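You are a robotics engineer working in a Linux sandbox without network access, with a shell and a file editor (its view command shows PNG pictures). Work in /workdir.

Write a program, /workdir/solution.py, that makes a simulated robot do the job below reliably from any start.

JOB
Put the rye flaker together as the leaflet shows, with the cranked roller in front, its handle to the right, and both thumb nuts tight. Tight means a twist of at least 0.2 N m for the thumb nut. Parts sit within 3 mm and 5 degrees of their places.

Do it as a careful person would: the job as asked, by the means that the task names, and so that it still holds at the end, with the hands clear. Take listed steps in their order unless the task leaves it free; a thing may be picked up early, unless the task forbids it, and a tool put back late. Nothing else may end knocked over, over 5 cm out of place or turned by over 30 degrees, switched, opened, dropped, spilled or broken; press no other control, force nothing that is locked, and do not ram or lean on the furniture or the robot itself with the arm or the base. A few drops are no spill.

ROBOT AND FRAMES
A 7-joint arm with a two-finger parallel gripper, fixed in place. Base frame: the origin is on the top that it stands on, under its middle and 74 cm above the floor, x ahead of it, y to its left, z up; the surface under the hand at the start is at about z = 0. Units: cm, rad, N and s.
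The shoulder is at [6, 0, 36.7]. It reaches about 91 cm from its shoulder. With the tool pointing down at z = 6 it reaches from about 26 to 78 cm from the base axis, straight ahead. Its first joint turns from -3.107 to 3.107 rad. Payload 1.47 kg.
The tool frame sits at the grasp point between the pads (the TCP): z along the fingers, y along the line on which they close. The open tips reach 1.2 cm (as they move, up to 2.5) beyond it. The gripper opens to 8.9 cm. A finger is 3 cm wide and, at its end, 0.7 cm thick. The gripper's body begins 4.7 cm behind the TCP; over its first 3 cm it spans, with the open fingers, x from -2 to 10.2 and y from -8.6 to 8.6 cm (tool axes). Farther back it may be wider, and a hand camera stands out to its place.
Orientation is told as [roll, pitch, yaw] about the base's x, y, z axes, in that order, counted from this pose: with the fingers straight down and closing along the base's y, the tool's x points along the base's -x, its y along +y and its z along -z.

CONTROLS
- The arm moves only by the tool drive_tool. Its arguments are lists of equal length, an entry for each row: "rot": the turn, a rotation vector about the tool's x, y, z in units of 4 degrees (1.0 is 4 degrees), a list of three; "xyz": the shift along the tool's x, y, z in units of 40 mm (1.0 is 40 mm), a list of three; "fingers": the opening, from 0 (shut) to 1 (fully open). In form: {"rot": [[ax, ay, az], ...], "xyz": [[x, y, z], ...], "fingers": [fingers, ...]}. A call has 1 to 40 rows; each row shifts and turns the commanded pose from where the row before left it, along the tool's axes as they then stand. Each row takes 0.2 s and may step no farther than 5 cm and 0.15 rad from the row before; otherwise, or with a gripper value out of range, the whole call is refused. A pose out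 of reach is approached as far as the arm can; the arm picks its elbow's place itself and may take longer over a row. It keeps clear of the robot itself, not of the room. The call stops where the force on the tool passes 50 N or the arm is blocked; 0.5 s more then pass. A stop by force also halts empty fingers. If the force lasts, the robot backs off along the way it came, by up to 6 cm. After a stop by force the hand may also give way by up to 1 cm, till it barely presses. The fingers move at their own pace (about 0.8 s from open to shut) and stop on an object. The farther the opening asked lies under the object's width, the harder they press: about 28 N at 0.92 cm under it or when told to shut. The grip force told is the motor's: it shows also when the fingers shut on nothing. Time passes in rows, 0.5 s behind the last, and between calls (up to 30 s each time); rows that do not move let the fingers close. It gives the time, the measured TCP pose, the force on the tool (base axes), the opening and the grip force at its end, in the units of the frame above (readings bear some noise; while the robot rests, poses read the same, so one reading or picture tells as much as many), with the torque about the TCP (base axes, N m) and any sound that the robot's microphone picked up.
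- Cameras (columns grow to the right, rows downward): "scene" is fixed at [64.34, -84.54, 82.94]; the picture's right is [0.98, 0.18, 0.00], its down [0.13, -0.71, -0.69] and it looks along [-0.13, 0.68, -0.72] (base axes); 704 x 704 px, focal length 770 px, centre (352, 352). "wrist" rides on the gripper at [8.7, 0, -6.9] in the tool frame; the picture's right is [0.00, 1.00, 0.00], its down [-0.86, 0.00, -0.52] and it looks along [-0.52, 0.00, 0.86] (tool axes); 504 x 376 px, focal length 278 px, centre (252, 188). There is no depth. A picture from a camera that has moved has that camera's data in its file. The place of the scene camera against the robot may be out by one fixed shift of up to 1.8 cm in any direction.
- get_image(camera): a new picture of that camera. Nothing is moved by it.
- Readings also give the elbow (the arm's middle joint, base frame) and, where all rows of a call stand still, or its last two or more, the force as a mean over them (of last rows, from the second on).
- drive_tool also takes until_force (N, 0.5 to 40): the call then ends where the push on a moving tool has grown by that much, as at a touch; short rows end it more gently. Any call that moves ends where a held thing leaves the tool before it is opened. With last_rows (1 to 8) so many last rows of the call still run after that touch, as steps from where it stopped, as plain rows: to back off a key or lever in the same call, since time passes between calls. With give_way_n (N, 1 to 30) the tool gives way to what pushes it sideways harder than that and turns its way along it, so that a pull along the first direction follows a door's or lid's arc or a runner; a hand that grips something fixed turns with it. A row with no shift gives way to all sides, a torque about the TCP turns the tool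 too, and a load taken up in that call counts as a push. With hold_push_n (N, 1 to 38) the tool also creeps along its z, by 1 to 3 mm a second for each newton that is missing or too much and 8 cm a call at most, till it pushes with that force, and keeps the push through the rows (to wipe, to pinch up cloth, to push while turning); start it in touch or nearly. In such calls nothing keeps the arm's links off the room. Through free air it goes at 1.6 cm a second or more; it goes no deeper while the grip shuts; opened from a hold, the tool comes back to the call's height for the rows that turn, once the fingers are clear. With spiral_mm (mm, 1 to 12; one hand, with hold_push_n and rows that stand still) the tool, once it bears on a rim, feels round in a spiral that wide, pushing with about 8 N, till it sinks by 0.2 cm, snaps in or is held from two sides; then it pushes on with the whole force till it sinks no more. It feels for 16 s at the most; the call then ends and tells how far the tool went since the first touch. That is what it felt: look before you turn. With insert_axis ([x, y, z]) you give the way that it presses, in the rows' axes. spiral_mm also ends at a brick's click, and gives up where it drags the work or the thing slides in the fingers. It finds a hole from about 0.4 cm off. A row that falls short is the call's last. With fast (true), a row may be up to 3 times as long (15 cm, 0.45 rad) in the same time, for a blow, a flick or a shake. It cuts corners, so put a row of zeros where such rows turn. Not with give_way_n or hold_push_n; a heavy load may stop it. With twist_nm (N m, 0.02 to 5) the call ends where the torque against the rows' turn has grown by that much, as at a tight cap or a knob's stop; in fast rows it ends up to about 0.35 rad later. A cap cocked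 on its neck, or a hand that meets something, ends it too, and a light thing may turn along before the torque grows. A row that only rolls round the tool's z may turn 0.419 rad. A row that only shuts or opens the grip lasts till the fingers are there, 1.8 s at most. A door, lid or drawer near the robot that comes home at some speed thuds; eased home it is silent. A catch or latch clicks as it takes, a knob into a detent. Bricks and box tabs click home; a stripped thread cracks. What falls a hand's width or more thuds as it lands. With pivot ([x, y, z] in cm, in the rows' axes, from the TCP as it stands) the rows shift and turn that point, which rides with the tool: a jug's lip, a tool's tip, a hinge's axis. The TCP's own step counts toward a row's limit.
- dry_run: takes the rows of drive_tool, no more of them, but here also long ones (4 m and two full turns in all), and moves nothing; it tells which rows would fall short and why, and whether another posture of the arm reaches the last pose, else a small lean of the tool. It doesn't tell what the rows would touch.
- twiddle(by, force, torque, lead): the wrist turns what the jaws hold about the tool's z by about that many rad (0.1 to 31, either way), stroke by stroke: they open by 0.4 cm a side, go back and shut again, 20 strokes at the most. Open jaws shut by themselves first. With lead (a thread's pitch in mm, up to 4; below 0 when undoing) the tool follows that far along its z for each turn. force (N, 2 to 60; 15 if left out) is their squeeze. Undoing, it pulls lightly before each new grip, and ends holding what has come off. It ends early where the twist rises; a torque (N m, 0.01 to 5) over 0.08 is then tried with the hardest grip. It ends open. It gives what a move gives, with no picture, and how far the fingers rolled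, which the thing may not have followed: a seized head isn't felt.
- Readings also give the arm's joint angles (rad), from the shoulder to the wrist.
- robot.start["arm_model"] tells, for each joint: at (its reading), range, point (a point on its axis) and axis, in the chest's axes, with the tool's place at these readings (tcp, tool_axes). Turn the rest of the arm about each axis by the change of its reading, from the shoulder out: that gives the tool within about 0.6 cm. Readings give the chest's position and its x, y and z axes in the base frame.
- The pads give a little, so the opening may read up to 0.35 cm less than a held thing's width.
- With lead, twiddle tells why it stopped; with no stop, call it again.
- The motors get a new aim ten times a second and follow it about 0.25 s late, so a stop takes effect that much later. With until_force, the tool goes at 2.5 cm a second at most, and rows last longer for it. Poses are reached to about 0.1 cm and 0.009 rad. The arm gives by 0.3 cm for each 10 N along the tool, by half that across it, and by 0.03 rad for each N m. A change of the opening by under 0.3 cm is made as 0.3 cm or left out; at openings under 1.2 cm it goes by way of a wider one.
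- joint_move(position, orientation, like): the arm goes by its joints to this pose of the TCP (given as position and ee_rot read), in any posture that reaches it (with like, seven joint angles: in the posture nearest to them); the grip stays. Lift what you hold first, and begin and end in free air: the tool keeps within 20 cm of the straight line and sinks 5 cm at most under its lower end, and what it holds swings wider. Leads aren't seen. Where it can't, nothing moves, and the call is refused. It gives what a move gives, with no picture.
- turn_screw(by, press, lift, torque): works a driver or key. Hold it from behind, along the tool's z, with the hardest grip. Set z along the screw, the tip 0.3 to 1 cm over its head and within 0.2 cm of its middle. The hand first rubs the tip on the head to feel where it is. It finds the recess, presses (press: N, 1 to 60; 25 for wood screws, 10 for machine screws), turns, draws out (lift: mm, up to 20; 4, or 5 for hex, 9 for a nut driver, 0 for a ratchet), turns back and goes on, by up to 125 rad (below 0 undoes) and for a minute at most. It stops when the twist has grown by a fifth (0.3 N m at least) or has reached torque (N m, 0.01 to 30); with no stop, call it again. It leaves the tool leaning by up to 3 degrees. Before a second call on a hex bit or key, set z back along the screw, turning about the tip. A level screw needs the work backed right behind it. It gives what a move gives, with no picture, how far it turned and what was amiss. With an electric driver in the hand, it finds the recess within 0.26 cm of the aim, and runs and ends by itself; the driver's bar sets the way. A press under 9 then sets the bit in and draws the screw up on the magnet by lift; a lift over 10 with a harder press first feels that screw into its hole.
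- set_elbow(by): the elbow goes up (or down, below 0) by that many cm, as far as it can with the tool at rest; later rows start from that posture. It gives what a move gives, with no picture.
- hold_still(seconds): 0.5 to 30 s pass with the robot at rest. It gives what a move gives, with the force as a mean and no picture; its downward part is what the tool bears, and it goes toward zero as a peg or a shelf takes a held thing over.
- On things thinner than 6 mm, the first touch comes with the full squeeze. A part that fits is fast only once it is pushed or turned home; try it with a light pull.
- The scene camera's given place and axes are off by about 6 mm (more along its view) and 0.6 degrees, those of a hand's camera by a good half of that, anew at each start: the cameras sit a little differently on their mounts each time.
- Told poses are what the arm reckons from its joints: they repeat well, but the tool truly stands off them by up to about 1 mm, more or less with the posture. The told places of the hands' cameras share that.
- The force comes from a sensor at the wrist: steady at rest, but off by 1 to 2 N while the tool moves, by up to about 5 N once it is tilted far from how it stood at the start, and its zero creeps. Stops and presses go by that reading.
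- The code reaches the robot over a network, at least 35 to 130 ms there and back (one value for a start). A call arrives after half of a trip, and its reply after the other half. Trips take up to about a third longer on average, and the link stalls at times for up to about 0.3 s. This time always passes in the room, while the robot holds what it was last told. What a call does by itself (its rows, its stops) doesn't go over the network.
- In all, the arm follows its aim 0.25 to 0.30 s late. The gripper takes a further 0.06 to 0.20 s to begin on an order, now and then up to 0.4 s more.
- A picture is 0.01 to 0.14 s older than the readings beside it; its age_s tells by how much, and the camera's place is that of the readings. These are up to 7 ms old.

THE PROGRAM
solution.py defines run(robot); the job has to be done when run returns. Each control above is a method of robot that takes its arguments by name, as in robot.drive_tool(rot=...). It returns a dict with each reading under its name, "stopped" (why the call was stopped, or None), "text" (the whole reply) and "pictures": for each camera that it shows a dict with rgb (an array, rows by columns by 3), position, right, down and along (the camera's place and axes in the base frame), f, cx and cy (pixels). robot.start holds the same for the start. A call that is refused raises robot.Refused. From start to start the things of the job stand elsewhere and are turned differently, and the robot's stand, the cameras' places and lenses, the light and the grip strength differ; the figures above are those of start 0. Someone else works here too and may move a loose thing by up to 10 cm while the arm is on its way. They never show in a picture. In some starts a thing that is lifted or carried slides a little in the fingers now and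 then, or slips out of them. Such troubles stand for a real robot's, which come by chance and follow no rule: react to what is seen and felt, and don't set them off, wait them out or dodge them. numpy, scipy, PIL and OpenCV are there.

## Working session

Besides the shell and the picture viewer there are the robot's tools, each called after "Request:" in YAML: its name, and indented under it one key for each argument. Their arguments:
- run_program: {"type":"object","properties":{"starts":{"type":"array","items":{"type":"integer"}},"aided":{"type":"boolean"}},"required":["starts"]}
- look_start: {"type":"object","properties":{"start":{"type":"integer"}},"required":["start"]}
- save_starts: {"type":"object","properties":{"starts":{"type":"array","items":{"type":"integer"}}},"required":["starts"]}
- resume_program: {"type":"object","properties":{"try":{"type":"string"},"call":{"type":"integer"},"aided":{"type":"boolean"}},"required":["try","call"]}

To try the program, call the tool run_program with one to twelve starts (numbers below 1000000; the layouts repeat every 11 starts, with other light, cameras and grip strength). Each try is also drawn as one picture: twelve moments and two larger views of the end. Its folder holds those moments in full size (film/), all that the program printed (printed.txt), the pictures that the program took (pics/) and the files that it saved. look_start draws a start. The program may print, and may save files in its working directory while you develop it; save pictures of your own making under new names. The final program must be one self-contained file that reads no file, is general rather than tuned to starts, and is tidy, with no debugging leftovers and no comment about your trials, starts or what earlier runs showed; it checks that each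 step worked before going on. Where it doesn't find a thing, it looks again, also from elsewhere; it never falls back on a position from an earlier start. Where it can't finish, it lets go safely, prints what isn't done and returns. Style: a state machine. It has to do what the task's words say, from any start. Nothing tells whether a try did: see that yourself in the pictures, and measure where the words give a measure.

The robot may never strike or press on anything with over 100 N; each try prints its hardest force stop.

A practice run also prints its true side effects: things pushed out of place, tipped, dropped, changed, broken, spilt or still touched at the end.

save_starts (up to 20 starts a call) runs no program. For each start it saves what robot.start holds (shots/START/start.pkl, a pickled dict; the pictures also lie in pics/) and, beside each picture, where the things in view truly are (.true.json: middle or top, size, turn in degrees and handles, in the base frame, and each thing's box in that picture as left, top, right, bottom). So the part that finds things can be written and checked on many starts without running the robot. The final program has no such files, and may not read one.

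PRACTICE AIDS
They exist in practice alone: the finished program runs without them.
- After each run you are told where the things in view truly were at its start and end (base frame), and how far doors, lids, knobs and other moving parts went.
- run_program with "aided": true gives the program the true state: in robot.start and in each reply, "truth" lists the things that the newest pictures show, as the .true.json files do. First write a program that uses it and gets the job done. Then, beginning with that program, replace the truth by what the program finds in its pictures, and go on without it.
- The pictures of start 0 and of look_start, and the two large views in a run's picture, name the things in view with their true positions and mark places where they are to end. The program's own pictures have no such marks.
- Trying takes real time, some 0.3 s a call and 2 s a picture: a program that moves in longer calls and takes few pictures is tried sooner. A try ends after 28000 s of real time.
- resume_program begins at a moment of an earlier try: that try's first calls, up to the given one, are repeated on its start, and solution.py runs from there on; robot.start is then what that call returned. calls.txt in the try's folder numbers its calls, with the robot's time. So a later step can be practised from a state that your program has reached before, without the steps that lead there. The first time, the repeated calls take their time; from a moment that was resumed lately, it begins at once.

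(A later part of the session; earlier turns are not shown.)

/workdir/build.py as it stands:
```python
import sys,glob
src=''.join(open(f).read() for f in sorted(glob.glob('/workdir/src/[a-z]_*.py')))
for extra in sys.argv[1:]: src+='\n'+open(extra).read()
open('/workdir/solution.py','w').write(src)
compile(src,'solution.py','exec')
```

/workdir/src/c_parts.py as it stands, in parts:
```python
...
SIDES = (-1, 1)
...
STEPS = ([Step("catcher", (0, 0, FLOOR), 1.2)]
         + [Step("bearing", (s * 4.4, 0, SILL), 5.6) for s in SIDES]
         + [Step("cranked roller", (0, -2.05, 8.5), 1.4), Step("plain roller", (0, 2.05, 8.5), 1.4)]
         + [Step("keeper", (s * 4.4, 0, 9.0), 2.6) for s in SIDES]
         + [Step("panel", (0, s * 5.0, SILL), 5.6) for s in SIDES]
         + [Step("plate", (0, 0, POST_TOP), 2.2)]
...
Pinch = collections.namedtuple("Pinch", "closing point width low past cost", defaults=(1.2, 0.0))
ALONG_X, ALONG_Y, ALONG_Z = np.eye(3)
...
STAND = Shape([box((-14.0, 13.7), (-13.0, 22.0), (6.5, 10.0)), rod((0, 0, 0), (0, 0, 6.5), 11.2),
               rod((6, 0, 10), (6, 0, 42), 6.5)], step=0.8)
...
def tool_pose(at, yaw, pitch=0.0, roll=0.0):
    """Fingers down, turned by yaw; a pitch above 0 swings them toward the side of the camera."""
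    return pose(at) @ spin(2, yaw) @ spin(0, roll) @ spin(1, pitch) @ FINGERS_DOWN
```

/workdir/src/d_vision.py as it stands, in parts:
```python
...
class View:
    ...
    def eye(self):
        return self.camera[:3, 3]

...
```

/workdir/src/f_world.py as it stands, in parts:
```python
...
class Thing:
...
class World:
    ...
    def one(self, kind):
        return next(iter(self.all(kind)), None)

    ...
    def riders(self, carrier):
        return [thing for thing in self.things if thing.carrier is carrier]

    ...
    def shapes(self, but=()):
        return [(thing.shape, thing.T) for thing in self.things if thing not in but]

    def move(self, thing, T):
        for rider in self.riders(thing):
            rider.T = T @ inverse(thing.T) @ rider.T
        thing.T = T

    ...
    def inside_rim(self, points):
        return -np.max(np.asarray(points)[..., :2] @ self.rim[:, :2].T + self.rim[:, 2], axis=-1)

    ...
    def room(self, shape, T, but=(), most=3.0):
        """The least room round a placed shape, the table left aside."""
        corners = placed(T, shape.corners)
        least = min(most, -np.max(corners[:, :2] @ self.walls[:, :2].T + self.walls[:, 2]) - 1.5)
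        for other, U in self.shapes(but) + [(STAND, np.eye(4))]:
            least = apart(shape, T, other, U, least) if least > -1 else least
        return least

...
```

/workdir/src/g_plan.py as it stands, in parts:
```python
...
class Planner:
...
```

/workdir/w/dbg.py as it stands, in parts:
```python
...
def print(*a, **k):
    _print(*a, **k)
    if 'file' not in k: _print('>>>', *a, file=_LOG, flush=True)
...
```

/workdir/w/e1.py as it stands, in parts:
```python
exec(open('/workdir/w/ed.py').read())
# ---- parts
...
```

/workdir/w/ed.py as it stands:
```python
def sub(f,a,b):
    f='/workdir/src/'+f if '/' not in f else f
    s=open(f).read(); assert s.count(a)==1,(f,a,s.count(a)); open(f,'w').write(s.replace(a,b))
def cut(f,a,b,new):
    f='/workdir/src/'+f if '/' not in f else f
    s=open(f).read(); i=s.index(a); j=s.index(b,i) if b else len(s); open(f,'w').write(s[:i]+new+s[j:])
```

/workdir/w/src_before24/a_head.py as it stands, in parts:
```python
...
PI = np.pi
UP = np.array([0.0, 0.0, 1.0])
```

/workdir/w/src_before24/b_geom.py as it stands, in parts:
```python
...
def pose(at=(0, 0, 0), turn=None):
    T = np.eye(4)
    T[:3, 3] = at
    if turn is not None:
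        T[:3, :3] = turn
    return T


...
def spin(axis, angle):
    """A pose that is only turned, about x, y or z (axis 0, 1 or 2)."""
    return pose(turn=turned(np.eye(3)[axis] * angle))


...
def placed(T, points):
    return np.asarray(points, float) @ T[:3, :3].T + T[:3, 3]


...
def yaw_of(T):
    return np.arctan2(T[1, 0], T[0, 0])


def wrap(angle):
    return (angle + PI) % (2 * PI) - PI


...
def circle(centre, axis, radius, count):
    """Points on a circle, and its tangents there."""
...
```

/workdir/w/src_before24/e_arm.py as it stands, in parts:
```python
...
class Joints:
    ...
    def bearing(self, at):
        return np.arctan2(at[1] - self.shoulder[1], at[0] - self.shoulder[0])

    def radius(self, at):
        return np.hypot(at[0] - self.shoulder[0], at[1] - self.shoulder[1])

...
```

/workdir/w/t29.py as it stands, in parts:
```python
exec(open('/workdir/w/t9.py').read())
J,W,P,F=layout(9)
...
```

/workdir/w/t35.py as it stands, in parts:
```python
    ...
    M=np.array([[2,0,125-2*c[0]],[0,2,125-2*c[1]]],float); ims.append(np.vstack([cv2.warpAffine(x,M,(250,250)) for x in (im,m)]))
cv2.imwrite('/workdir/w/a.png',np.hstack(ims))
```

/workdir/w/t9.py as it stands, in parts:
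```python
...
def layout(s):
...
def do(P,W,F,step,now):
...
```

```bash
cd /workdir && grep -n -A8 '^Pinch =' w/src_before19/c_parts.py; grep -n -A6 '"catcher": \[Pinch' w/src_before19/c_parts.py; grep -n -A28 '^def grips' w/src_before19/g_plan.py; grep -n -A14 "^class Grip" w/src_before19/g_plan.py; grep -n "^PITCHES" w/src_before19/g_plan.py;  grep -n -A14 "def fetch" w/src_before19/g_plan.py; sed -n '/== take catcher/,/== park/p' runs/017_start8/log.txt | head -14 | cut -c1-150
```

```text
150:Pinch = collections.namedtuple("Pinch", "heading point width low past cost", defaults=(1.2, 0.0))
151-ALONG_X, ALONG_Y = 0.0, PI / 2
152-DRUM_ENDS = Pinch(ALONG_X, (0, 0, 0), 3.0, -9, past=-1.0, cost=0.3)
153-DRUM = Pinch(ALONG_Y, (0, 0, 0), 4.0, -1.4, past=1.4)
154-PINCHES = {
155-    "catcher": [Pinch(ALONG_X, (0, y, 1.7), 5.6, 0.7, cost=0.1 * abs(y + 2)) for y in (-3.8, -2, 0, 2, 3.8)]
156-    + [Pinch(ALONG_Y, (x, y, 2.4), width, 1.2, past=0.9, cost=2)
157-       for x in (-0.5, 0, 0.5) for y, width in ((5.4, 0.2), (-6.4, 2.2))]
158-    + [Pinch(ALONG_X, (s * 2.7, y, 2.2), 0.2, 1.0, cost=2) for s in SIDES for y in (-2, 0, 2)],
155:    "catcher": [Pinch(ALONG_X, (0, y, 1.7), 5.6, 0.7, cost=0.1 * abs(y + 2)) for y in (-3.8, -2, 0, 2, 3.8)]
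156-    + [Pinch(ALONG_Y, (x, y, 2.4), width, 1.2, past=0.9, cost=2)
157-       for x in (-0.5, 0, 0.5) for y, width in ((5.4, 0.2), (-6.4, 2.2))]
158-    + [Pinch(ALONG_X, (s * 2.7, y, 2.2), 0.2, 1.0, cost=2) for s in SIDES for y in (-2, 0, 2)],
159-    "bearing": [Pinch(ALONG_X, (0, y, 1.5), 1.6, 0.8, cost=abs(y)) for y in (0, -1.5, 1.5)]
160-    + [Pinch(ALONG_Y, (0, 0, 1.5), 7.9, 0.4, cost=2)],
161-    "cranked roller": [DRUM, DRUM_ENDS],
29:def grips(pinches, T, lie=np.eye(4), pitches=PITCHES):
30-    """The ways to grip a thing at the pose T that is to be set down in this lie, the best liked first."""
31-    found, up = [], T[:3, :3] @ lie[2, :3]
32-    turning = up[2] < 0.85
33-    for pinch, side, pitch in itertools.product(pinches, SIDES, pitches):
34-        closing = side * T[:3, :3] @ (np.cos(pinch.heading), np.sin(pinch.heading), 0)
35-        if abs(closing[2]) > 0.5 or abs(closing @ up) > 0.05:
36-            continue
37-        tool = tool_pose((0, 0, 0), np.arctan2(-closing[0], closing[1]), pitch, np.arcsin(closing[2]))
38-        across, _, ahead = tool[:3, :3].T
39-        tip = placed(T, pinch.point) + pinch.past * ahead
40-        floor = (pinch.low + lie[2, 3] if lie[2, 2] > 0.9 else 0.15) - TURNED_DROP * turning
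41-        tip += up * max(0, floor + 1.55 * abs(across @ up) - placed(lie @ inverse(T), tip)[2])
42-        tip[2] = max(tip[2], 0.15 + 1.55 * abs(across[2]) + (pinch.width / 2 + 1.8) * abs(closing[2]))
43-        if ahead @ up < -0.45:
44-            tool = shifted(tool, tip - tip_reach(pinch.width) * ahead)
45-            found.append(Grip(inverse(tool) @ T, pinch, np.arccos(min(-ahead[2], -ahead @ up, 1)), lie, turning))
46-    return sorted(found, key=lambda grip: grip.cost)
47-
48-
49-def backed(T, by):
50-    """The tool drawn back along its fingers."""
51-    return T @ pose((0, 0, -by))
52-
53-
54-def dense(poses, step=1.5):
55-    """The poses and others between them."""
56-    found = [poses[0]]
57-    for A, B in zip(poses, poses[1:]):
14:class Grip:
15-    """A way to hold a thing: `hold` is the thing's pose in the tool's axes, `lie` how it is to be set down."""
16-
17-    def __init__(self, hold, pinch, pitch, lie, turning):
18-        self.hold, self.width, self.lie = hold, pinch.width, lie
19-        self.drop = TURNED_DROP * turning
20-        self.cost = pinch.cost + 3.0 * abs(pitch)
21-        self.opening = min(self.width + 2.0, FULL_OPEN)
22-        self.loose = min(max(self.width + 0.9, 1.3), FULL_OPEN)
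23-
24-    def tool(self, T):
25-        """The tool's pose when the thing has the pose T."""
26-        return T @ inverse(self.hold)
27-
28-
10:PITCHES = np.radians([0, 10, -10, 20, -20, 30, -30, 38, -38, 45, -45, 52, 60])
197:    def fetch(self, thing, T, seating=(), as_it_lies=True):
198-        """The best grip that takes a thing from T to a better place, or turns it more upright; or None."""
199-        tipped = [lie @ spin(2, k * PI) for lie in lies(thing.kind) for k in range(min(2, TURNS[thing.kind]))]
200-        ways = [lie for lie in tipped if T[2, 2] + 0.5 < lie[2, 2] < 0.9]
201-        if as_it_lies and T[2, 2] < 0.85:
202-            ways.append(max(tipped, key=lambda lie: lie[2, :3] @ T[2, :3]))
203-        for lie in [np.eye(4)] + ways:
204-            choices = [(grip.cost + self.pick_cost(thing, T, grip), grip) for grip in grips(PINCHES[thing.kind], T, lie)]
205-            for cost, grip in sorted(choices, key=lambda choice: choice[0])[:8]:
206-                if np.isfinite(cost) and self.parking(thing, T, grip, seating):
207-                    return grip
208-        return None
209-
210-    def move_for(self, step):
211-        """What to take next and how: a thing, a grip, and whether it is only set down elsewhere."""
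== take catcher catcher
58 drive 1  t 119.7 [ 73.42 -39.26   8.84] F [ 1.6 -0.2  0.3] w 4.22 0.1 q   
59 drive 3 {'until_force': 5.0} t 120.9 [ 74.18 -39.46   7.6 ] F [ 1.6 -0.1  0.5] w 4.22 0.1 q   
60 picture 18
    fit catcher score 0.61 d [ 0.02 -0.06  0.08] r [-0.23 -0.21  0.  ]
61 drive 8 {'until_force': 5.0} t 123.3 [ 76.08 -40.27   4.2 ] F [ 1.5 -0.3  0.4] w 4.22 0.1 q   
62 drive 1  t 124.5 [ 76.06 -40.21   4.12] F [ 1.6 -0.6  0.6] w 2.3 27.5 q   
63 drive 2  t 125.5 [ 76.06 -40.2    4.12] F [ 1.2 -0.1  0.6] w 2.3 27.7 q   
64 picture 19
    fit catcher score 0.45 d [-0.14 -0.03  0.01] r [ 0.1  -0.48 -0.08]
    fit catcher score 0.51 d [ 0.96  0.05 -0.68] r [-0.03  6.74 -0.04]
65 drive 3  t 126.9 [ 75.99 -40.16   6.29] F [ 1.2  0.  -0.7] w 2.3 27.7 q   
== park catcher catcher
== take catcher catcher
```

```bash
cd /workdir && diff <(sed -n '/^Pinch =/,/^}/p' w/src_before19/c_parts.py) <(sed -n '/^Pinch =/,/^}/p' src/c_parts.py)
```

```text
1,2c1,2
< Pinch = collections.namedtuple("Pinch", "heading point width low past cost", defaults=(1.2, 0.0))
< ALONG_X, ALONG_Y = 0.0, PI / 2
---
> Pinch = collections.namedtuple("Pinch", "closing point width low past cost", defaults=(1.2, 0.0))
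> ALONG_X, ALONG_Y, ALONG_Z = np.eye(3)
7,9c7,8
<     + [Pinch(ALONG_Y, (x, y, 2.4), width, 1.2, past=0.9, cost=2)
<        for x in (-0.5, 0, 0.5) for y, width in ((5.4, 0.2), (-6.4, 2.2))]
<     + [Pinch(ALONG_X, (s * 2.7, y, 2.2), 0.2, 1.0, cost=2) for s in SIDES for y in (-2, 0, 2)],
---
>     + [Pinch(ALONG_X, (s * 2.7, y, 2.2), 0.2, 1.0, cost=2) for s in SIDES for y in (-2, 0, 2)]
>     + [Pinch(ALONG_Z, (s * 2.3, y, 1.7), 3.4, 0, cost=1) for s in SIDES for y in (-3.5, -1.5, 0.5)],
11c10
<     + [Pinch(ALONG_Y, (0, 0, 1.5), 7.9, 0.4, cost=2)],
---
>     + [Pinch(ALONG_Y, (0, 0, 1.5), 7.9, 0.4, cost=2), Pinch(ALONG_Z, (0, 0, 1.5), 3.0, 0, cost=1)],
15c14,15
<     + [Pinch(ALONG_Y, (0, 0, 1.25), 7.9, 0.3, cost=2)],
---
>     + [Pinch(ALONG_Y, (0, 0, 1.25), 7.9, 0.3, cost=2)]
>     + [Pinch(ALONG_Z, (0, y, 1.25), 2.5, 0, cost=1 + 0.3 * abs(y)) for y in (0, -2, 2)],
17c17,18
<     + [Pinch(ALONG_X, (0, 0, 3.6), 7.9, 2.6, cost=2)],
---
>     + [Pinch(ALONG_X, (0, 0, 3.6), 7.9, 2.6, cost=2)]
>     + [Pinch(ALONG_Z, (x, 0, 2.8), 5.6, 0, cost=1 + 0.3 * abs(x)) for x in (0, -2, 2)],
19c20
<     "nut": [Pinch(k * PI / 6, (0, 0, 1.0), 2.6, 0.35) for k in range(6)],
---
>     "nut": [Pinch(placed(spin(2, k * PI / 6), ALONG_X), (0, 0, 1.0), 2.6, 0.35) for k in range(6)],
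23c24,25
<     + [Pinch(ALONG_X, (s * 2.72, y, 6.3), 0.1, 5.3, cost=2) for s in SIDES for y in (-2, 0, 2)],
---
>     + [Pinch(ALONG_X, (s * 2.72, y, 6.3), 0.1, 5.3, cost=2) for s in SIDES for y in (-2, 0, 2)]
>     + [Pinch(ALONG_Y, (0, 0, 0.1), 4.4, 0, cost=3), Pinch(ALONG_X, (0, 0, 0.1), 3.0, 0, cost=3)],
```

```bash
cd /workdir && python3 - <<'EOF'
exec(open('/workdir/w/ed.py').read())
sub('c_parts.py','''    + [Pinch(ALONG_X, (s * 2.7, y, 2.2), 0.2, 1.0, cost=2) for s in SIDES for y in (-2, 0, 2)]
''','''    + [Pinch(ALONG_Y, (x, y, 2.4), width, 1.2, past=0.9, cost=2)
       for x in (-0.5, 0, 0.5) for y, width in ((5.4, 0.2), (-6.4, 2.2))]
    + [Pinch(ALONG_X, (s * 2.7, y, 2.2), 0.2, 1.0, cost=2) for s in SIDES for y in (-2, 0, 2)]
''')
EOF
cat > w/t40.py <<'EOF'
exec(open('/workdir/w/t9.py').read())
ims=[]
for s in range(11):
    J,W,P,F=layout(s); k=2.4; im=np.full((400,400,3),255,np.uint8)
    px=lambda p:((np.asarray(p)[...,:2]*(1,-1)+(45,83))*k).astype(np.int32)
    cv2.polylines(im,[px(W.table[ConvexHull(W.table).vertices])],True,(180,180,180))
    for shape,T in W.shapes()+[(STAND,np.eye(4))]:
        for so in shape.solids: cv2.polylines(im,[cv2.convexHull(px(placed(T,so.corners)))],True,(150,60,0) if shape is not F.shape else (0,0,200),1)
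    cv2.circle(im,tuple(map(int,px(J.shoulder))),int(72*k),(0,200,0)); cv2.putText(im,str(s),(5,20),0,.7,(0,0,0),2); ims.append(im)
    L=W.one('leaflet')
    print(s,'frame r%.0f yaw-bearing %.0f yaw-leaflet %.0f'%(J.radius(F.at),np.degrees(wrap(yaw_of(F.T)-J.bearing(F.at))),np.degrees(wrap(yaw_of(F.T)-yaw_of(L.T)))),' '.join('%s%.0f/%.0f'%(t.kind[:3],J.radius(t.middle),W.room(t.shape,t.T,[t]+W.riders(t),9)) for t in W.things if not t.carrier))
ims.append(ims[0]*0)
cv2.imwrite('/workdir/w/a.png',np.vstack([np.hstack(ims[i:i+4]) for i in range(0,12,4)]))
EOF
python3 w/t40.py
```

```text
0 frame r45 yaw-bearing -31 yaw-leaflet -4 fra44/3 cat16/3 bea33/3 kee38/8 bea50/2 kee43/2 pla68/4 hop83/5 nut53/5 nut59/4 lea66/0 hol40/3 res68/2
1 frame r41 yaw-bearing 108 yaw-leaflet -93 fra43/2 cat79/6 bea59/7 kee60/2 bea69/6 kee44/4 pla19/4 hop25/3 nut46/7 nut31/5 res36/3 hol60/2 lea63/-0
2 frame r51 yaw-bearing 155 yaw-leaflet -73 fra52/2 cat42/5 bea38/5 kee62/6 bea50/5 kee70/6 pla18/4 hop34/5 nut27/4 nut32/3 res40/2 hol65/2 lea65/0
3 frame r46 yaw-bearing -150 yaw-leaflet -16 fra45/1 cat77/6 bea41/3 kee79/7 bea37/5 kee65/7 pla18/5 hop22/5 nut31/7 nut30/7 hol52/1 lea63/1 res36/2
4 frame r48 yaw-bearing 44 yaw-leaflet -178 fra49/3 cat79/6 bea51/4 kee44/5 bea58/4 kee78/6 pla22/4 hop23/3 nut39/2 nut35/2 hol65/2 lea67/1 res41/2
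5 frame r49 yaw-bearing 154 yaw-leaflet -85 fra50/3 cat79/3 bea65/3 kee61/4 bea74/3 kee38/9 pla24/3 nut36/3 nut40/3 hol61/3 hop46/3 lea67/2 res42/3
6 frame r48 yaw-bearing -128 yaw-leaflet 5 fra46/2 cat74/4 bea32/2 kee27/2 bea71/8 kee55/2 pla21/4 hop37/3 nut29/3 nut37/5 hol58/3 lea69/0 res40/4
7 frame r58 yaw-bearing -149 yaw-leaflet -1 fra57/3 cat76/1 bea48/4 kee61/2 bea64/3 kee71/6 pla32/2 hop42/4 nut43/3 nut49/3 res46/2 lea74/2 hol76/1
8 frame r51 yaw-bearing -121 yaw-leaflet 17 fra49/5 cat83/4 bea46/8 kee68/2 bea60/7 kee50/8 pla20/4 hop37/4 nut34/2 nut45/4 hol68/2 res42/2 lea67/2
9 frame r39 yaw-bearing -20 yaw-leaflet -5 fra38/3 cat37/2 bea24/5 kee19/4 bea51/5 kee36/3 pla66/3 hop82/5 nut65/3 nut51/4 hol44/2 lea77/2 res71/2
10 frame r41 yaw-bearing -125 yaw-leaflet 17 fra39/3 cat77/2 bea67/2 kee55/2 bea50/2 kee53/6 pla36/3 hop29/8 nut23/7 nut28/5 hol54/4 lea56/1 res20/3
```

View /workdir/w/a.png

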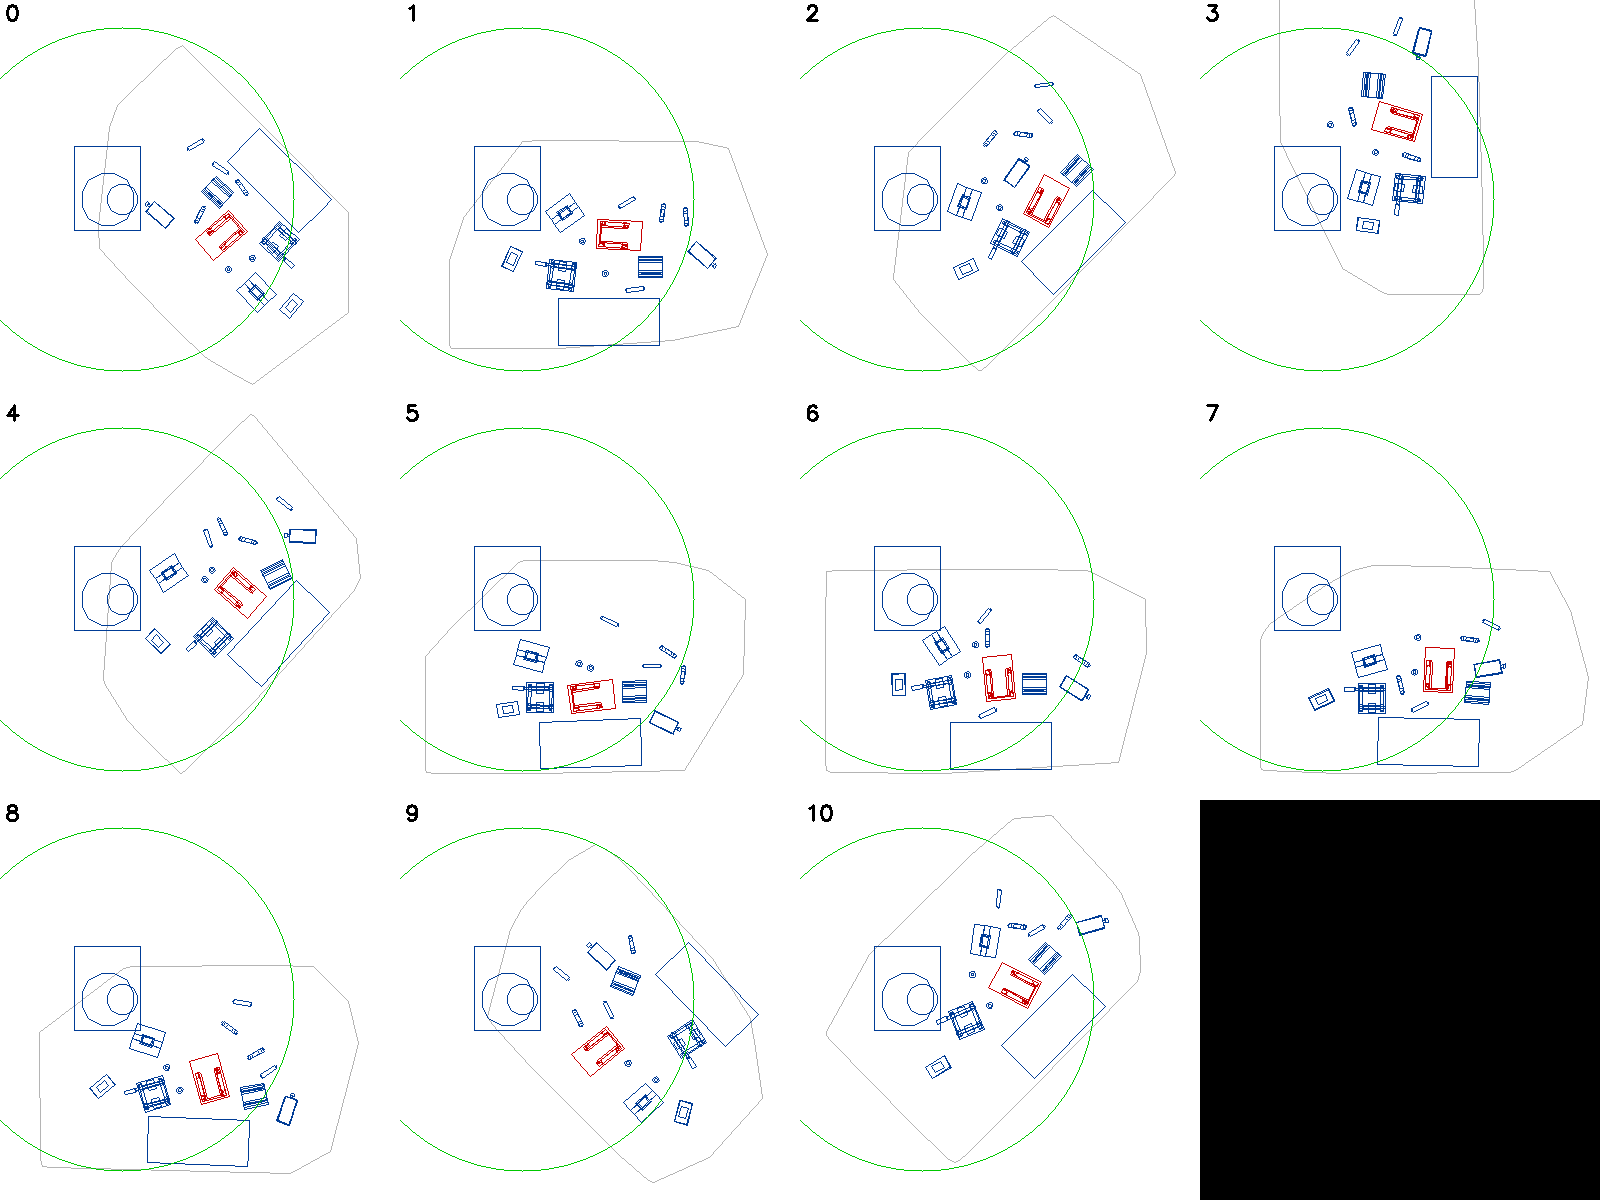

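```bash
cd /workdir && cat > w/t41.py <<'EOF'
exec(open('/workdir/w/t9.py').read())
# fuzzed layouts: seed -> layout seed%11, every thing jittered and turned
_L={}
def fuzz(seed):
    rng=np.random.default_rng(seed); s=seed%11
    if s not in _L: _L[s]=layout(s)[1]
    W=copy.copy(_L[s]); W.seated={}; W.things=[Thing(t.kind,t.T.copy()) for t in _L[s].things]; J=W.joints; F=W.one('frame')
    for t in W.things:
        if 'roller' in t.kind: t.carrier=W.one('rest')
        if t.kind=='panel': t.carrier=W.one('holder')
    for rep in range(2):
      for t in [W.things[i] for i in rng.permutation(len(W.things))]:
        if t.carrier or t.kind=='leaflet': continue
        old=t.T.copy(); group=[t]+W.riders(t)
        for _ in range(30):
            d=rng.normal(0,2.5 if t.kind in('frame','rest','holder') else 4,2)
            a={'frame':rng.integers(4)*PI/2+rng.normal(0,.15),'rest':rng.normal(0,.2),'holder':rng.normal(0,.2)}.get(t.kind,rng.uniform(0,6.3))
            m=placed(old,t.shape.middle)*(1,1,0)
            W.move(t,pose(m+np.r_[d,0])@spin(2,a)@pose(-m)@old); r=J.radius(t.middle)
            lim={'frame':(38,58),'rest':(20,72),'holder':(30,76),'nut':(20,70),'plate':(18,70),'bearing':(20,75),'keeper':(19,79)}.get(t.kind,(16,83))
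            if lim[0]<r<lim[1] and W.inside_rim(t.middle)>8 and min(W.room(o.shape,o.T,group) for o in group)>1.5: break
            W.move(t,old)
    return J,W,Planner(W),F
if sys.argv[0].endswith('t41.py'):
  for s in (range(*map(int,sys.argv[1].split(':'))) if ':' in sys.argv[1] else map(int,sys.argv[1:])):
    J,W,P,F=fuzz(s); print('\n',s,end=' '); now=tool_pose(F.at+30*UP,J.bearing(F.at)+PI)
    for step in STEPS: now=do(P,W,F,step,now)
EOF
python3 build.py w/dbg.py; cp -r src w/src_fuzz1; SRC=/workdir/w/src_fuzz1 nohup nice python3 w/t41.py 0:110 > w/fuzz1.txt 2>&1 &
sleep 100; cat w/fuzz1.txt
```

```text
 0 (park catc p10 w2.2) bend4,2 catc p0 w5.6 y-9.5,-6.0 14s | bear p0 w1.6 0s | bear p0 w1.6 1s | cran p0 w4.0 1s | plai p0 w3.0 1s | keep p0 w1.6 1s | keep p0 w1.6 0s | pane p0 w0.4 1s | pane p0 w0.4 1s | plat p0 w3.9 1s | (park nut p10 w2.6) nut p0 w2.6 4s | (park nut p20 w2.6) nut p0 w2.6 5s | (park hopp p30 w0.1) hopp p0 w5.5 4s | 
 1 (park catc p20 w5.6) catc p0 w5.6 y-11.9,-6.0 17s | bear p0 w1.6 1s | bear p0 w1.6 1s | cran p0 w4.0 1s | plai p0 w3.0 1s | keep p0 w1.6 1s | keep p0 w1.6 1s | pane p0 w0.4 1s | pane p0 w0.4 1s | plat p20 w3.9 1s | nut p0 w2.6 1s | nut p0 w2.6 1s | hopp p0 w5.5 1s | 
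 2 catc p0 w5.6 y-7.7,-6.0 5s | bear p0 w1.6 1s | bear p0 w1.6 0s | cran p0 w4.0 1s | plai p0 w3.0 1s | keep p0 w1.6 0s | keep p0 w1.6 0s | pane p0 w0.4 1s | pane p0 w0.4 1s | plat p10 w3.9 1s | nut p0 w2.6 1s | (park nut p10 w2.6) nut p0 w2.6 3s | hopp p0 w5.5 0s | 
 3 catc p0 w5.6 y-11.9,-6.0 3s | bear p0 w1.6 1s | bearing FAIL 6s | cran p0 w4.0 1s | plai p0 w3.0 1s | keep p0 w1.6 0s | keep p20 w1.6 1s | pane p0 w0.4 0s | pane p0 w0.4 1s | bend4,2 plat p10 w3.9 1s | nut p0 w2.6 1s | nut p0 w2.6 1s | hopp p0 w5.5 1s | 
```

Request:
run_program:
  starts: [30,31,32,33,34,35]

```text
start 30: the program ran to its end; ended at 1395 s after 458 calls; force stops 0; side effects: none; picture: runs/024_start30/film.png
truly, at the start (base frame, cm): flaker frame middle [42.3, -33.3, 6.9], turned -165.0 degrees; enamel catcher middle [75.0, -45.5, 1.7], turned 161.0 degrees; bronze bearing middle [50.7, -12.0, 1.5], turned -128.0 degrees; black keeper middle [67.0, -30.2, 1.3], turned 125.0 degrees; green panel middle [60.4, -37.7, 3.3], turned -169.0 degrees; bronze bearing middle [61.6, -22.8, 1.5], turned -59.0 degrees; black keeper middle [56.0, -1.6, 1.3], turned 78.0 degrees; green panel middle [61.4, -43.1, 3.3], turned -169.0 degrees; cranked roller middle [15.2, -36.7, 5.4], turned -164.0 degrees; plain roller middle [20.2, -43.3, 7.8], turned -164.0 degrees; top plate middle [16.4, -17.3, 1.1], turned -108.0 degrees; copper hopper middle [-2.3, -36.4, 3.6], turned -50.0 degrees; thumb nut middle [24.5, -28.5, 0.8], turned 173.0 degrees; thumb nut middle [30.0, -37.9, 0.8], turned -158.0 degrees; roller rest middle [19.1, -39.5, 4.0], turned -164.0 degrees; panel holder middle [60.9, -40.4, 1.1], turned -169.0 degrees
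truly, at the end (base frame, cm): flaker frame middle [42.3, -33.3, 6.9], turned -165.0 degrees; enamel catcher middle [42.5, -34.5, 3.1], turned -165.0 degrees; bronze bearing middle [47.1, -34.4, 7.5], turned 14.0 degrees; green panel middle [41.6, -30.7, 8.8], turned -166.0 degrees; black keeper middle [47.1, -34.4, 10.3], turned -165.0 degrees; cranked roller middle [39.3, -34.3, 6.1], turned -166.0 degrees; plain roller middle [43.3, -37.5, 8.5], turned 14.0 degrees; top plate middle [42.8, -35.5, 12.7], turned 14.0 degrees; copper hopper middle [42.8, -35.5, 16.0], turned 14.0 degrees; thumb nut middle [45.9, -29.4, 13.2], turned 26.0 degrees; leaflet middle [37.6, -59.3, 13.3], turned 178.0 degrees; panel holder middle [60.9, -40.3, 1.1], turned -170.0 degrees; roller rest middle [19.1, -39.5, 4.0], turned -164.0 degrees
trouble: the nut does not come tight
the flaker is together

start 31: the program ran to its end; ended at 1199 s after 438 calls; force stops 0; side effects: none; picture: runs/024_start31/film.png
truly, at the start (base frame, cm): flaker frame middle [37.6, -21.7, 6.9], turned -51.0 degrees; enamel catcher middle [38.2, 18.5, 1.7], turned -133.0 degrees; bronze bearing middle [29.1, -7.9, 1.5], turned 27.0 degrees; black keeper middle [22.3, 10.6, 1.3], turned 50.0 degrees; green panel middle [48.0, 4.9, 3.3], turned -22.0 degrees; bronze bearing middle [51.6, 22.8, 1.5], turned 13.0 degrees; black keeper middle [41.9, -4.5, 1.3], turned -155.0 degrees; green panel middle [50.1, 10.0, 3.3], turned -22.0 degrees; cranked roller middle [73.1, -21.3, 5.4], turned -57.0 degrees; plain roller middle [77.9, -14.6, 7.8], turned -57.0 degrees; top plate middle [56.5, -43.1, 1.1], turned 132.0 degrees; copper hopper middle [73.1, -47.3, 3.6], turned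 -15.0 degrees; thumb nut middle [61.7, -33.6, 0.8], turned 161.0 degrees; thumb nut middle [50.0, -26.7, 0.8], turned -28.0 degrees; panel holder middle [49.0, 7.5, 1.1], turned -22.0 degrees
truly, at the end (base frame, cm): flaker frame middle [37.5, -21.7, 6.9], turned -51.0 degrees; enamel catcher middle [38.5, -20.9, 3.1], turned -51.0 degrees; bronze bearing middle [42.1, -23.7, 7.5], turned -51.0 degrees; black keeper middle [42.1, -23.7, 10.3], turned -51.0 degrees; cranked roller middle [39.6, -23.9, 6.1], turned -51.0 degrees; plain roller middle [40.9, -19.0, 8.5], turned -51.0 degrees; top plate middle [39.3, -20.3, 12.7], turned -51.0 degrees; copper hopper middle [39.3, -20.3, 16.0], turned 129.0 degrees; thumb nut middle [46.1, -20.5, 13.2], turned 115.0 degrees; thumb nut middle [32.5, -20.0, 13.2], turned -94.0 degrees; panel holder middle [49.1, 7.5, 1.1], turned -22.0 degrees; roller rest middle [74.6, -16.6, 4.0], turned -57.0 degrees
trouble: the nut does not come tight
the flaker is together

start 32: the program ran to its end; ended at 200 s after 85 calls; force stops 0; side effects: none; picture: runs/024_start32/film.png
truly, at the start (base frame, cm): flaker frame middle [44.6, 5.8, 6.9], turned -118.0 degrees; enamel catcher middle [77.0, 31.1, 1.7], turned 106.0 degrees; bronze bearing middle [65.3, 32.1, 1.5], turned 138.0 degrees; black keeper middle [53.6, 28.5, 1.3], turned -59.0 degrees; green panel middle [55.0, 18.9, 3.3], turned -133.0 degrees; bronze bearing middle [45.6, 30.4, 1.5], turned 84.0 degrees; black keeper middle [37.9, 41.9, 1.3], turned -6.0 degrees; green panel middle [59.1, 15.1, 3.3], turned -133.0 degrees; cranked roller middle [20.0, -6.4, 5.4], turned -158.0 degrees; plain roller middle [25.6, -12.4, 7.8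], turned -158.0 degrees; top plate middle [32.2, 24.2, 1.1], turned 171.0 degrees; copper hopper middle [12.6, -28.3, 3.6], turned 121.0 degrees; thumb nut middle [26.9, 10.3, 0.8], turned -169.0 degrees; thumb nut middle [34.1, -2.8, 0.8], turned -95.0 degrees; panel holder middle [57.1, 17.0, 1.1], turned -133.0 degrees
truly, at the end (base frame, cm): flaker frame middle [44.6, 5.8, 6.9], turned -118.0 degrees; enamel catcher middle [31.1, -34.0, 1.7], turned 29.0 degrees; bronze bearing middle [65.3, 32.1, 1.5], turned 138.0 degrees; black keeper middle [53.6, 28.5, 1.3], turned -59.0 degrees; green panel middle [55.0, 18.9, 3.3], turned -133.0 degrees; bronze bearing middle [45.6, 30.4, 1.5], turned 84.0 degrees; black keeper middle [37.9, 41.9, 1.3], turned -6.0 degrees; green panel middle [59.1, 15.1, 3.3], turned -133.0 degrees; cranked roller middle [20.0, -6.4, 5.4], turned -158.0 degrees; plain roller middle [25.6, -12.4, 7.8], turned -158.0 degrees; top plate middle [32.2, 24.2, 1.1], turned 171.0 degrees; copper hopper middle [12.6, -28.3, 3.6], turned 121.0 degrees; thumb nut middle [26.9, 10.3, 0.8], turned -169.0 degrees; thumb nut middle [34.1, -2.8, 0.8], turned -95.0 degrees; roller rest middle [24.2, -8.8, 4.0], turned -158.0 degrees; leaflet middle [60.7, -11.2, 13.3], turned -135.0 degrees
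trouble: no free way
trouble: no free way
trouble: no free way
trouble: no free way
trouble: no free way
trouble: no free way
trouble: no free way
not done: catcher, bearing, bearing, cranked roller, plain roller, keeper, keeper, panel, panel, plate, nut, nut, hopper

start 33: the program ran to its end; ended at 939 s after 439 calls; force stops 0; side effects: none; picture: runs/024_start33/film.png
truly, at the start (base frame, cm): flaker frame middle [47.2, -15.1, 6.9], turned -49.0 degrees; enamel catcher middle [20.9, -5.9, 1.7], turned -131.0 degrees; bronze bearing middle [38.3, -6.5, 1.5], turned 151.0 degrees; black keeper middle [36.5, 22.7, 1.3], turned -60.0 degrees; green panel middle [43.8, 0.8, 3.3], turned -43.0 degrees; bronze bearing middle [55.8, 4.8, 1.5], turned 35.0 degrees; black keeper middle [46.9, 12.9, 1.3], turned -124.0 degrees; green panel middle [47.6, 4.9, 3.3], turned -43.0 degrees; cranked roller middle [70.9, -22.4, 5.4], turned -43.0 degrees; plain roller middle [74.0, -14.8, 7.8], turned -43.0 degrees; top plate middle [61.9, -38.9, 1.1], turned 44.0 degrees; copper hopper middle [76.5, -44.4, 3.6], turned -41.0 degrees; thumb nut middle [50.2, -29.2, 0.8], turned -90.0 degrees; thumb nut middle [60.1, -24.7, 0.8], turned -52.0 degrees
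truly, at the end (base frame, cm): flaker frame middle [47.2, -15.1, 6.9], turned -49.0 degrees; enamel catcher middle [48.1, -14.3, 3.1], turned -49.0 degrees; bronze bearing middle [51.8, -16.9, 7.5], turned -49.0 degrees; black keeper middle [51.8, -16.9, 10.3], turned 131.0 degrees; green panel middle [45.1, -16.9, 8.8], turned 131.0 degrees; cranked roller middle [49.4, -17.3, 6.1], turned -49.0 degrees; plain roller middle [50.5, -12.3, 8.5], turned 131.0 degrees; top plate middle [48.9, -13.6, 12.7], turned -49.0 degrees; copper hopper middle [48.9, -13.6, 16.0], turned 131.0 degrees; thumb nut middle [42.1, -13.6, 13.2], turned -169.0 degrees; thumb nut middle [55.7, -13.6, 13.2], turned -110.0 degrees; panel holder middle [45.7, 2.9, 1.1], turned -42.0 degrees; roller rest middle [71.3, -17.6, 4.0], turned -43.0 degrees; leaflet middle [71.3, 7.7, 13.3], turned -45.0 degrees
the flaker is together

start 34: the program ran to its end; ended at 1104 s after 483 calls; force stops 0; side effects: none; picture: runs/024_start34/film.png
truly, at the start (base frame, cm): flaker frame middle [46.4, -15.0, 6.9], turned 87.0 degrees; enamel catcher middle [81.6, -23.9, 1.7], turned 49.0 degrees; bronze bearing middle [64.4, -5.8, 1.5], turned -8.0 degrees; black keeper middle [52.9, -37.6, 1.3], turned -85.0 degrees; green panel middle [59.4, -25.5, 3.3], turned -180.0 degrees; bronze bearing middle [74.1, -7.5, 1.5], turned 2.0 degrees; black keeper middle [49.6, -1.4, 1.3], turned 121.0 degrees; green panel middle [59.5, -31.0, 3.3], turned -180.0 degrees; cranked roller middle [19.8, -27.6, 5.4], turned 173.0 degrees; plain roller middle [21.8, -35.6, 7.8], turned 173.0 degrees; top plate middle [23.7, -5.8, 1.1], turned -55.0 degrees; copper hopper middle [1.8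, -25.0, 3.6], turned -24.0 degrees; thumb nut middle [40.6, -31.0, 0.8], turned 97.0 degrees; thumb nut middle [31.0, -17.6, 0.8], turned -21.0 degrees; roller rest middle [22.3, -31.8, 4.0], turned 173.0 degrees; leaflet middle [42.1, -51.2, 13.3], turned 180.0 degrees
truly, at the end (base frame, cm): flaker frame middle [46.4, -15.0, 6.9], turned 87.0 degrees; enamel catcher middle [45.2, -14.9, 3.1], turned 87.0 degrees; black keeper middle [44.3, -10.5, 10.3], turned -93.0 degrees; green panel middle [49.1, -15.1, 8.8], turned 87.0 degrees; bronze bearing middle [44.4, -10.5, 7.5], turned 87.0 degrees; cranked roller middle [46.4, -11.9, 6.1], turned 87.0 degrees; plain roller middle [42.1, -14.7, 8.5], turned -93.0 degrees; top plate middle [44.1, -14.9, 12.7], turned -93.0 degrees; copper hopper middle [44.1, -14.9, 16.0], turned -93.0 degrees; thumb nut middle [48.9, -19.6, 13.2], turned 152.0 degrees; thumb nut middle [39.3, -10.1, 13.2], turned 56.0 degrees; panel holder middle [59.5, -28.2, 1.1], turned -179.0 degrees; roller rest middle [22.4, -31.8, 4.0], turned 173.0 degrees; leaflet middle [42.1, -51.2, 13.3], turned 180.0 degrees
trouble: the bearing has left the fingers
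the flaker is together

start 35: the program ran to its end; ended at 859 s after 402 calls; force stops 0; side effects: none; picture: runs/024_start35/film.png
truly, at the start (base frame, cm): flaker frame middle [57.7, -0.8, 6.9], turned 152.0 degrees; enamel catcher middle [45.9, 11.7, 1.7], turned 145.0 degrees; bronze bearing middle [34.3, 25.3, 1.5], turned 140.0 degrees; black keeper middle [57.1, 34.6, 1.3], turned -134.0 degrees; green panel middle [68.3, 13.8, 3.3], turned -133.0 degrees; bronze bearing middle [48.1, 26.9, 1.5], turned -97.0 degrees; black keeper middle [56.7, 47.6, 1.3], turned 97.0 degrees; green panel middle [72.4, 10.1, 3.3], turned -133.0 degrees; cranked roller middle [37.9, -17.0, 5.4], turned -116.0 degrees; plain roller middle [46.1, -17.7, 7.8], turned -116.0 degrees; top plate middle [23.5, -1.3, 1.1], turned -20.0 degrees; copper hopper middle [24.2, -29.1, 3.6], turned -66.0 degrees; thumb nut middle [31.8, 7.7, 0.8], turned -101.0 degrees; thumb nut middle [38.2, -3.6, 0.8], turned -164.0 degrees; roller rest middle [42.6, -16.0, 4.0], turned -116.0 degrees; leaflet middle [68.8, -17.9, 13.3], turned -135.0 degrees
truly, at the end (base frame, cm): flaker frame middle [57.7, -0.8, 6.9], turned 152.0 degrees; enamel catcher middle [57.2, -1.8, 3.1], turned 152.0 degrees; bronze bearing middle [52.8, -0.6, 7.5], turned 152.0 degrees; green panel middle [59.0, 1.7, 8.8], turned -28.0 degrees; black keeper middle [52.8, -0.7, 10.3], turned 152.0 degrees; cranked roller middle [54.9, 0.5, 6.1], turned 152.0 degrees; plain roller middle [55.7, -4.6, 8.5], turned 152.0 degrees; top plate middle [56.6, -2.8, 12.7], turned -28.0 degrees; copper hopper middle [56.6, -2.8, 16.0], turned -28.0 degrees; thumb nut middle [50.3, -5.1,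 13.2], turned 96.0 degrees; thumb nut middle [63.0, -0.4, 13.2], turned -10.0 degrees; leaflet middle [68.8, -17.9, 13.3], turned -135.0 degrees; panel holder middle [70.3, 12.0, 1.1], turned -133.0 degrees; roller rest middle [42.6, -15.9, 4.0], turned -116.0 degrees
the flaker is together
```

```bash
cd /workdir; sed -n '/== plan catcher/,$p' runs/024_start32/log.txt | cut -c1-170 | head -90
```

```text
== plan catcher None
   cpu 8.8
    grip tilt 10 w 5.6 cost 0.92 park True at [76.02 30.92  0.  ]
== reach catcher catcher
47 drive 1  t 108.8 [58.1  18.9  21.74] F [-0.3 -0.1  0.3] w 7.6 0.1 q   
48 joint 0  t 111.1 [72.77 30.01 11.9 ] F [0.  0.1 0.4] w 7.6 0.0 q [ 0.4  1.1 -0.   1.  -0.   0.9  0.2]  
49 drive 2  t 112.0 [72.72 29.99  9.95] F [-0.1  0.4  0.4] w 7.6 0.2 q   
50 picture 12
    measure catcher True [ 0.05 -0.04  0.01] 0.6 
== take catcher catcher
51 drive 1  t 113.2 [73.16 30.02  8.58] F [0.  0.  0.5] w 7.6 0.1 q   
52 drive 4 {'until_force': 5.0} t 114.6 [73.39 30.04  7.05] F [-0.3  0.5  0.7] w 7.6 0.0 q   
53 picture 13
    fit catcher score 0.69 d [ 0.02 -0.01  0.06] r [-0.3  -0.27 -0.22]
54 drive 9 {'until_force': 5.0} t 117.3 [74.1  30.22  3.08] F [0.2 0.1 0.5] w 7.6 0.1 q   
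55 drive 1  t 118.5 [74.08 30.21  3.04] F [-0.5 -0.1  1.6] w 5.6 22.3 q   
56 drive 2  t 119.6 [74.08 30.21  3.04] F [0.4 0.  0.7] w 5.6 22.1 q   
57 picture 14
    fit catcher score 0.64 d [ 0.03 -0.   -0.04] r [0.01 0.45 0.12]
58 drive 3  t 121.0 [73.98 30.25  5.27] F [ 0.2  0.3 -0.7] w 5.6 22.0 q   
== park catcher catcher
59 drive 4  t 128.4 [74.03 30.25 13.32] F [ 0.1  0.2 -0.9] w 5.6 22.2 q   
60 joint 0  t 130.7 [ 48.59 -11.05  36.68] F [ 0.   0.  -0.8] w 5.6 21.5 q [-0.2 -0.1 -0.1  2.1 -0.   1.2  0. ]  
61 joint 0  t 132.3 [ 29.45 -31.29  27.93] F [ 0.5  0.2 -0.7] w 5.6 21.8 q [-0.9 -0.3 -0.   2.6 -0.1  0.7  0.2]  
62 drive 11  t 135.1 [ 29.48 -31.3    8.02] F [ 0.   0.5 -0.7] w 5.6 21.6 q   
63 drive 3  t 136.2 [ 29.48 -31.31   8.04] F [ 0.   0.4 -0.9] w 5.6 21.6 q   
64 picture 15
    fit None score 0.75 d [-0.02 -0.    0.01] r [ 0.04 -0.17  0.01]
    fit None score 0.75 d [-0.02 -0.    0.  ] r [ 0.04 -0.16  0.01]
    fit None score 0.75 d [-0.02 -0.    0.01] r [ 0.04 -0.21  0.01]
    fit None score 0.75 d [-0.02 -0.    0.01] r [ 0.04 -0.2   0.01]
    hold  
65 drive 4  t 138.4 [ 29.54 -31.3    5.2 ] F [-0.1  0.1 -0.7] w 5.6 21.3 q   
66 drive 7 {'until_force': 4.0} t 140.4 [ 29.56 -31.38   2.96] F [-0.4  0.1  0.3] w 5.6 21.6 q  stopped in row 7: the force on the tool changed by as much as was asked; t
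67 drive 1  t 141.6 [ 29.58 -31.28   2.95] F [-0.5 -0.1  0.6] w 6.52 0.1 q   
68 drive 1  t 142.4 [ 29.58 -31.28   2.95] F [-0.6 -0.1  0.5] w 6.52 0.0 q   
69 drive 7  t 144.4 [ 29.51 -31.3    9.97] F [0.2 0.1 0.3] w 6.52 0.0 q   
   cpu 6.8
== plan catcher catcher
   cpu 3.5
    grip tilt 0 w 5.6 cost 0.18 park False at [ 30.53 -33.16   0.  ]
== reach catcher catcher
70 drive 1  t 148.9 [ 29.52 -31.3    9.95] F [0.2 0.1 0.4] w 7.64 0.0 q   
>>> trouble: no free way
== recover catcher catcher
71 drive 1  t 150.1 [ 29.52 -31.3    9.95] F [0.2 0.1 0.3] w 7.64 0.0 q   
72 drive 15 {'until_force': 10.0} t 153.8 [ 28.98 -30.19  16.93] F [0.2 0.3 0.1] w 7.64 0.1 q   
== plan catcher catcher
   cpu 3.5
    grip tilt 0 w 5.6 cost 0.18 park False at [ 30.53 -33.16   0.  ]
== reach catcher catcher
73 drive 1  t 158.1 [ 28.98 -30.19  16.91] F [0.2 0.3 0. ] w 7.64 0.1 q   
>>> trouble: no free way
== recover catcher catcher
74 drive 1  t 159.3 [ 28.98 -30.19  16.91] F [0.2 0.2 0. ] w 7.64 0.2 q   
75 drive 15 {'until_force': 10.0} t 162.9 [ 28.38 -29.12  23.82] F [0.1 0.1 0.5] w 7.64 0.0 q   
== plan catcher catcher
   cpu 4.2
    grip tilt 0 w 5.6 cost 0.18 park False at [ 30.53 -33.16   0.  ]
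== reach catcher catcher
76 drive 1  t 167.9 [ 28.37 -29.11  23.79] F [0.1 0.  0.5] w 7.64 0.0 q   
>>> trouble: no free way
== recover catcher catcher
77 drive 1  t 169.1 [ 28.37 -29.11  23.79] F [0.1 0.  0.5] w 7.64 0.0 q   
== plan catcher catcher
   cpu 3.7
    grip tilt 0 w 5.6 cost 0.18 park False at [ 30.53 -33.16   0.  ]
== reach catcher catcher
78 drive 1  t 173.6 [ 28.37 -29.11  23.79] F [0.1 0.  0.5] w 7.64 0.0 q   
>>> trouble: no free way
== recover catcher catcher
79 drive 1  t 175.0 [ 28.37 -29.11  23.79] F [ 0.2 -0.1  0.5] w 7.64 0.1 q   
== plan catcher catcher
   cpu 5.1
    grip tilt 0 w 5.6 cost 0.18 park False at [ 30.53 -33.16   0.  ]
== reach catcher catcher
80 drive 1  t 180.9 [ 28.37 -29.12  23.79] F [0.1 0.  0.6] w 7.64 0.1 q   
>>> trouble: no free way
== recover catcher catcher
81 drive 1  t 182.4 [ 28.37 -29.11  23.79] F [ 0.1 -0.1  0.6] w 7.64 0.1 q   
== plan catcher catcher
   cpu 5.9
    grip tilt 0 w 5.6 cost 0.18 park False at [ 30.53 -33.16   0.  ]
== reach catcher catcher
82 drive 1  t 189.1 [ 28.37 -29.11  23.79] F [0.1 0.1 0.7] w 7.64 0.1 q   
>>> trouble: no free way
== recover catcher catcher
83 drive 1  t 190.5 [ 28.37 -29.11  23.79] F [0.  0.  0.6] w 7.64 0.2 q   
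== plan catcher catcher
   cpu 4.6
```

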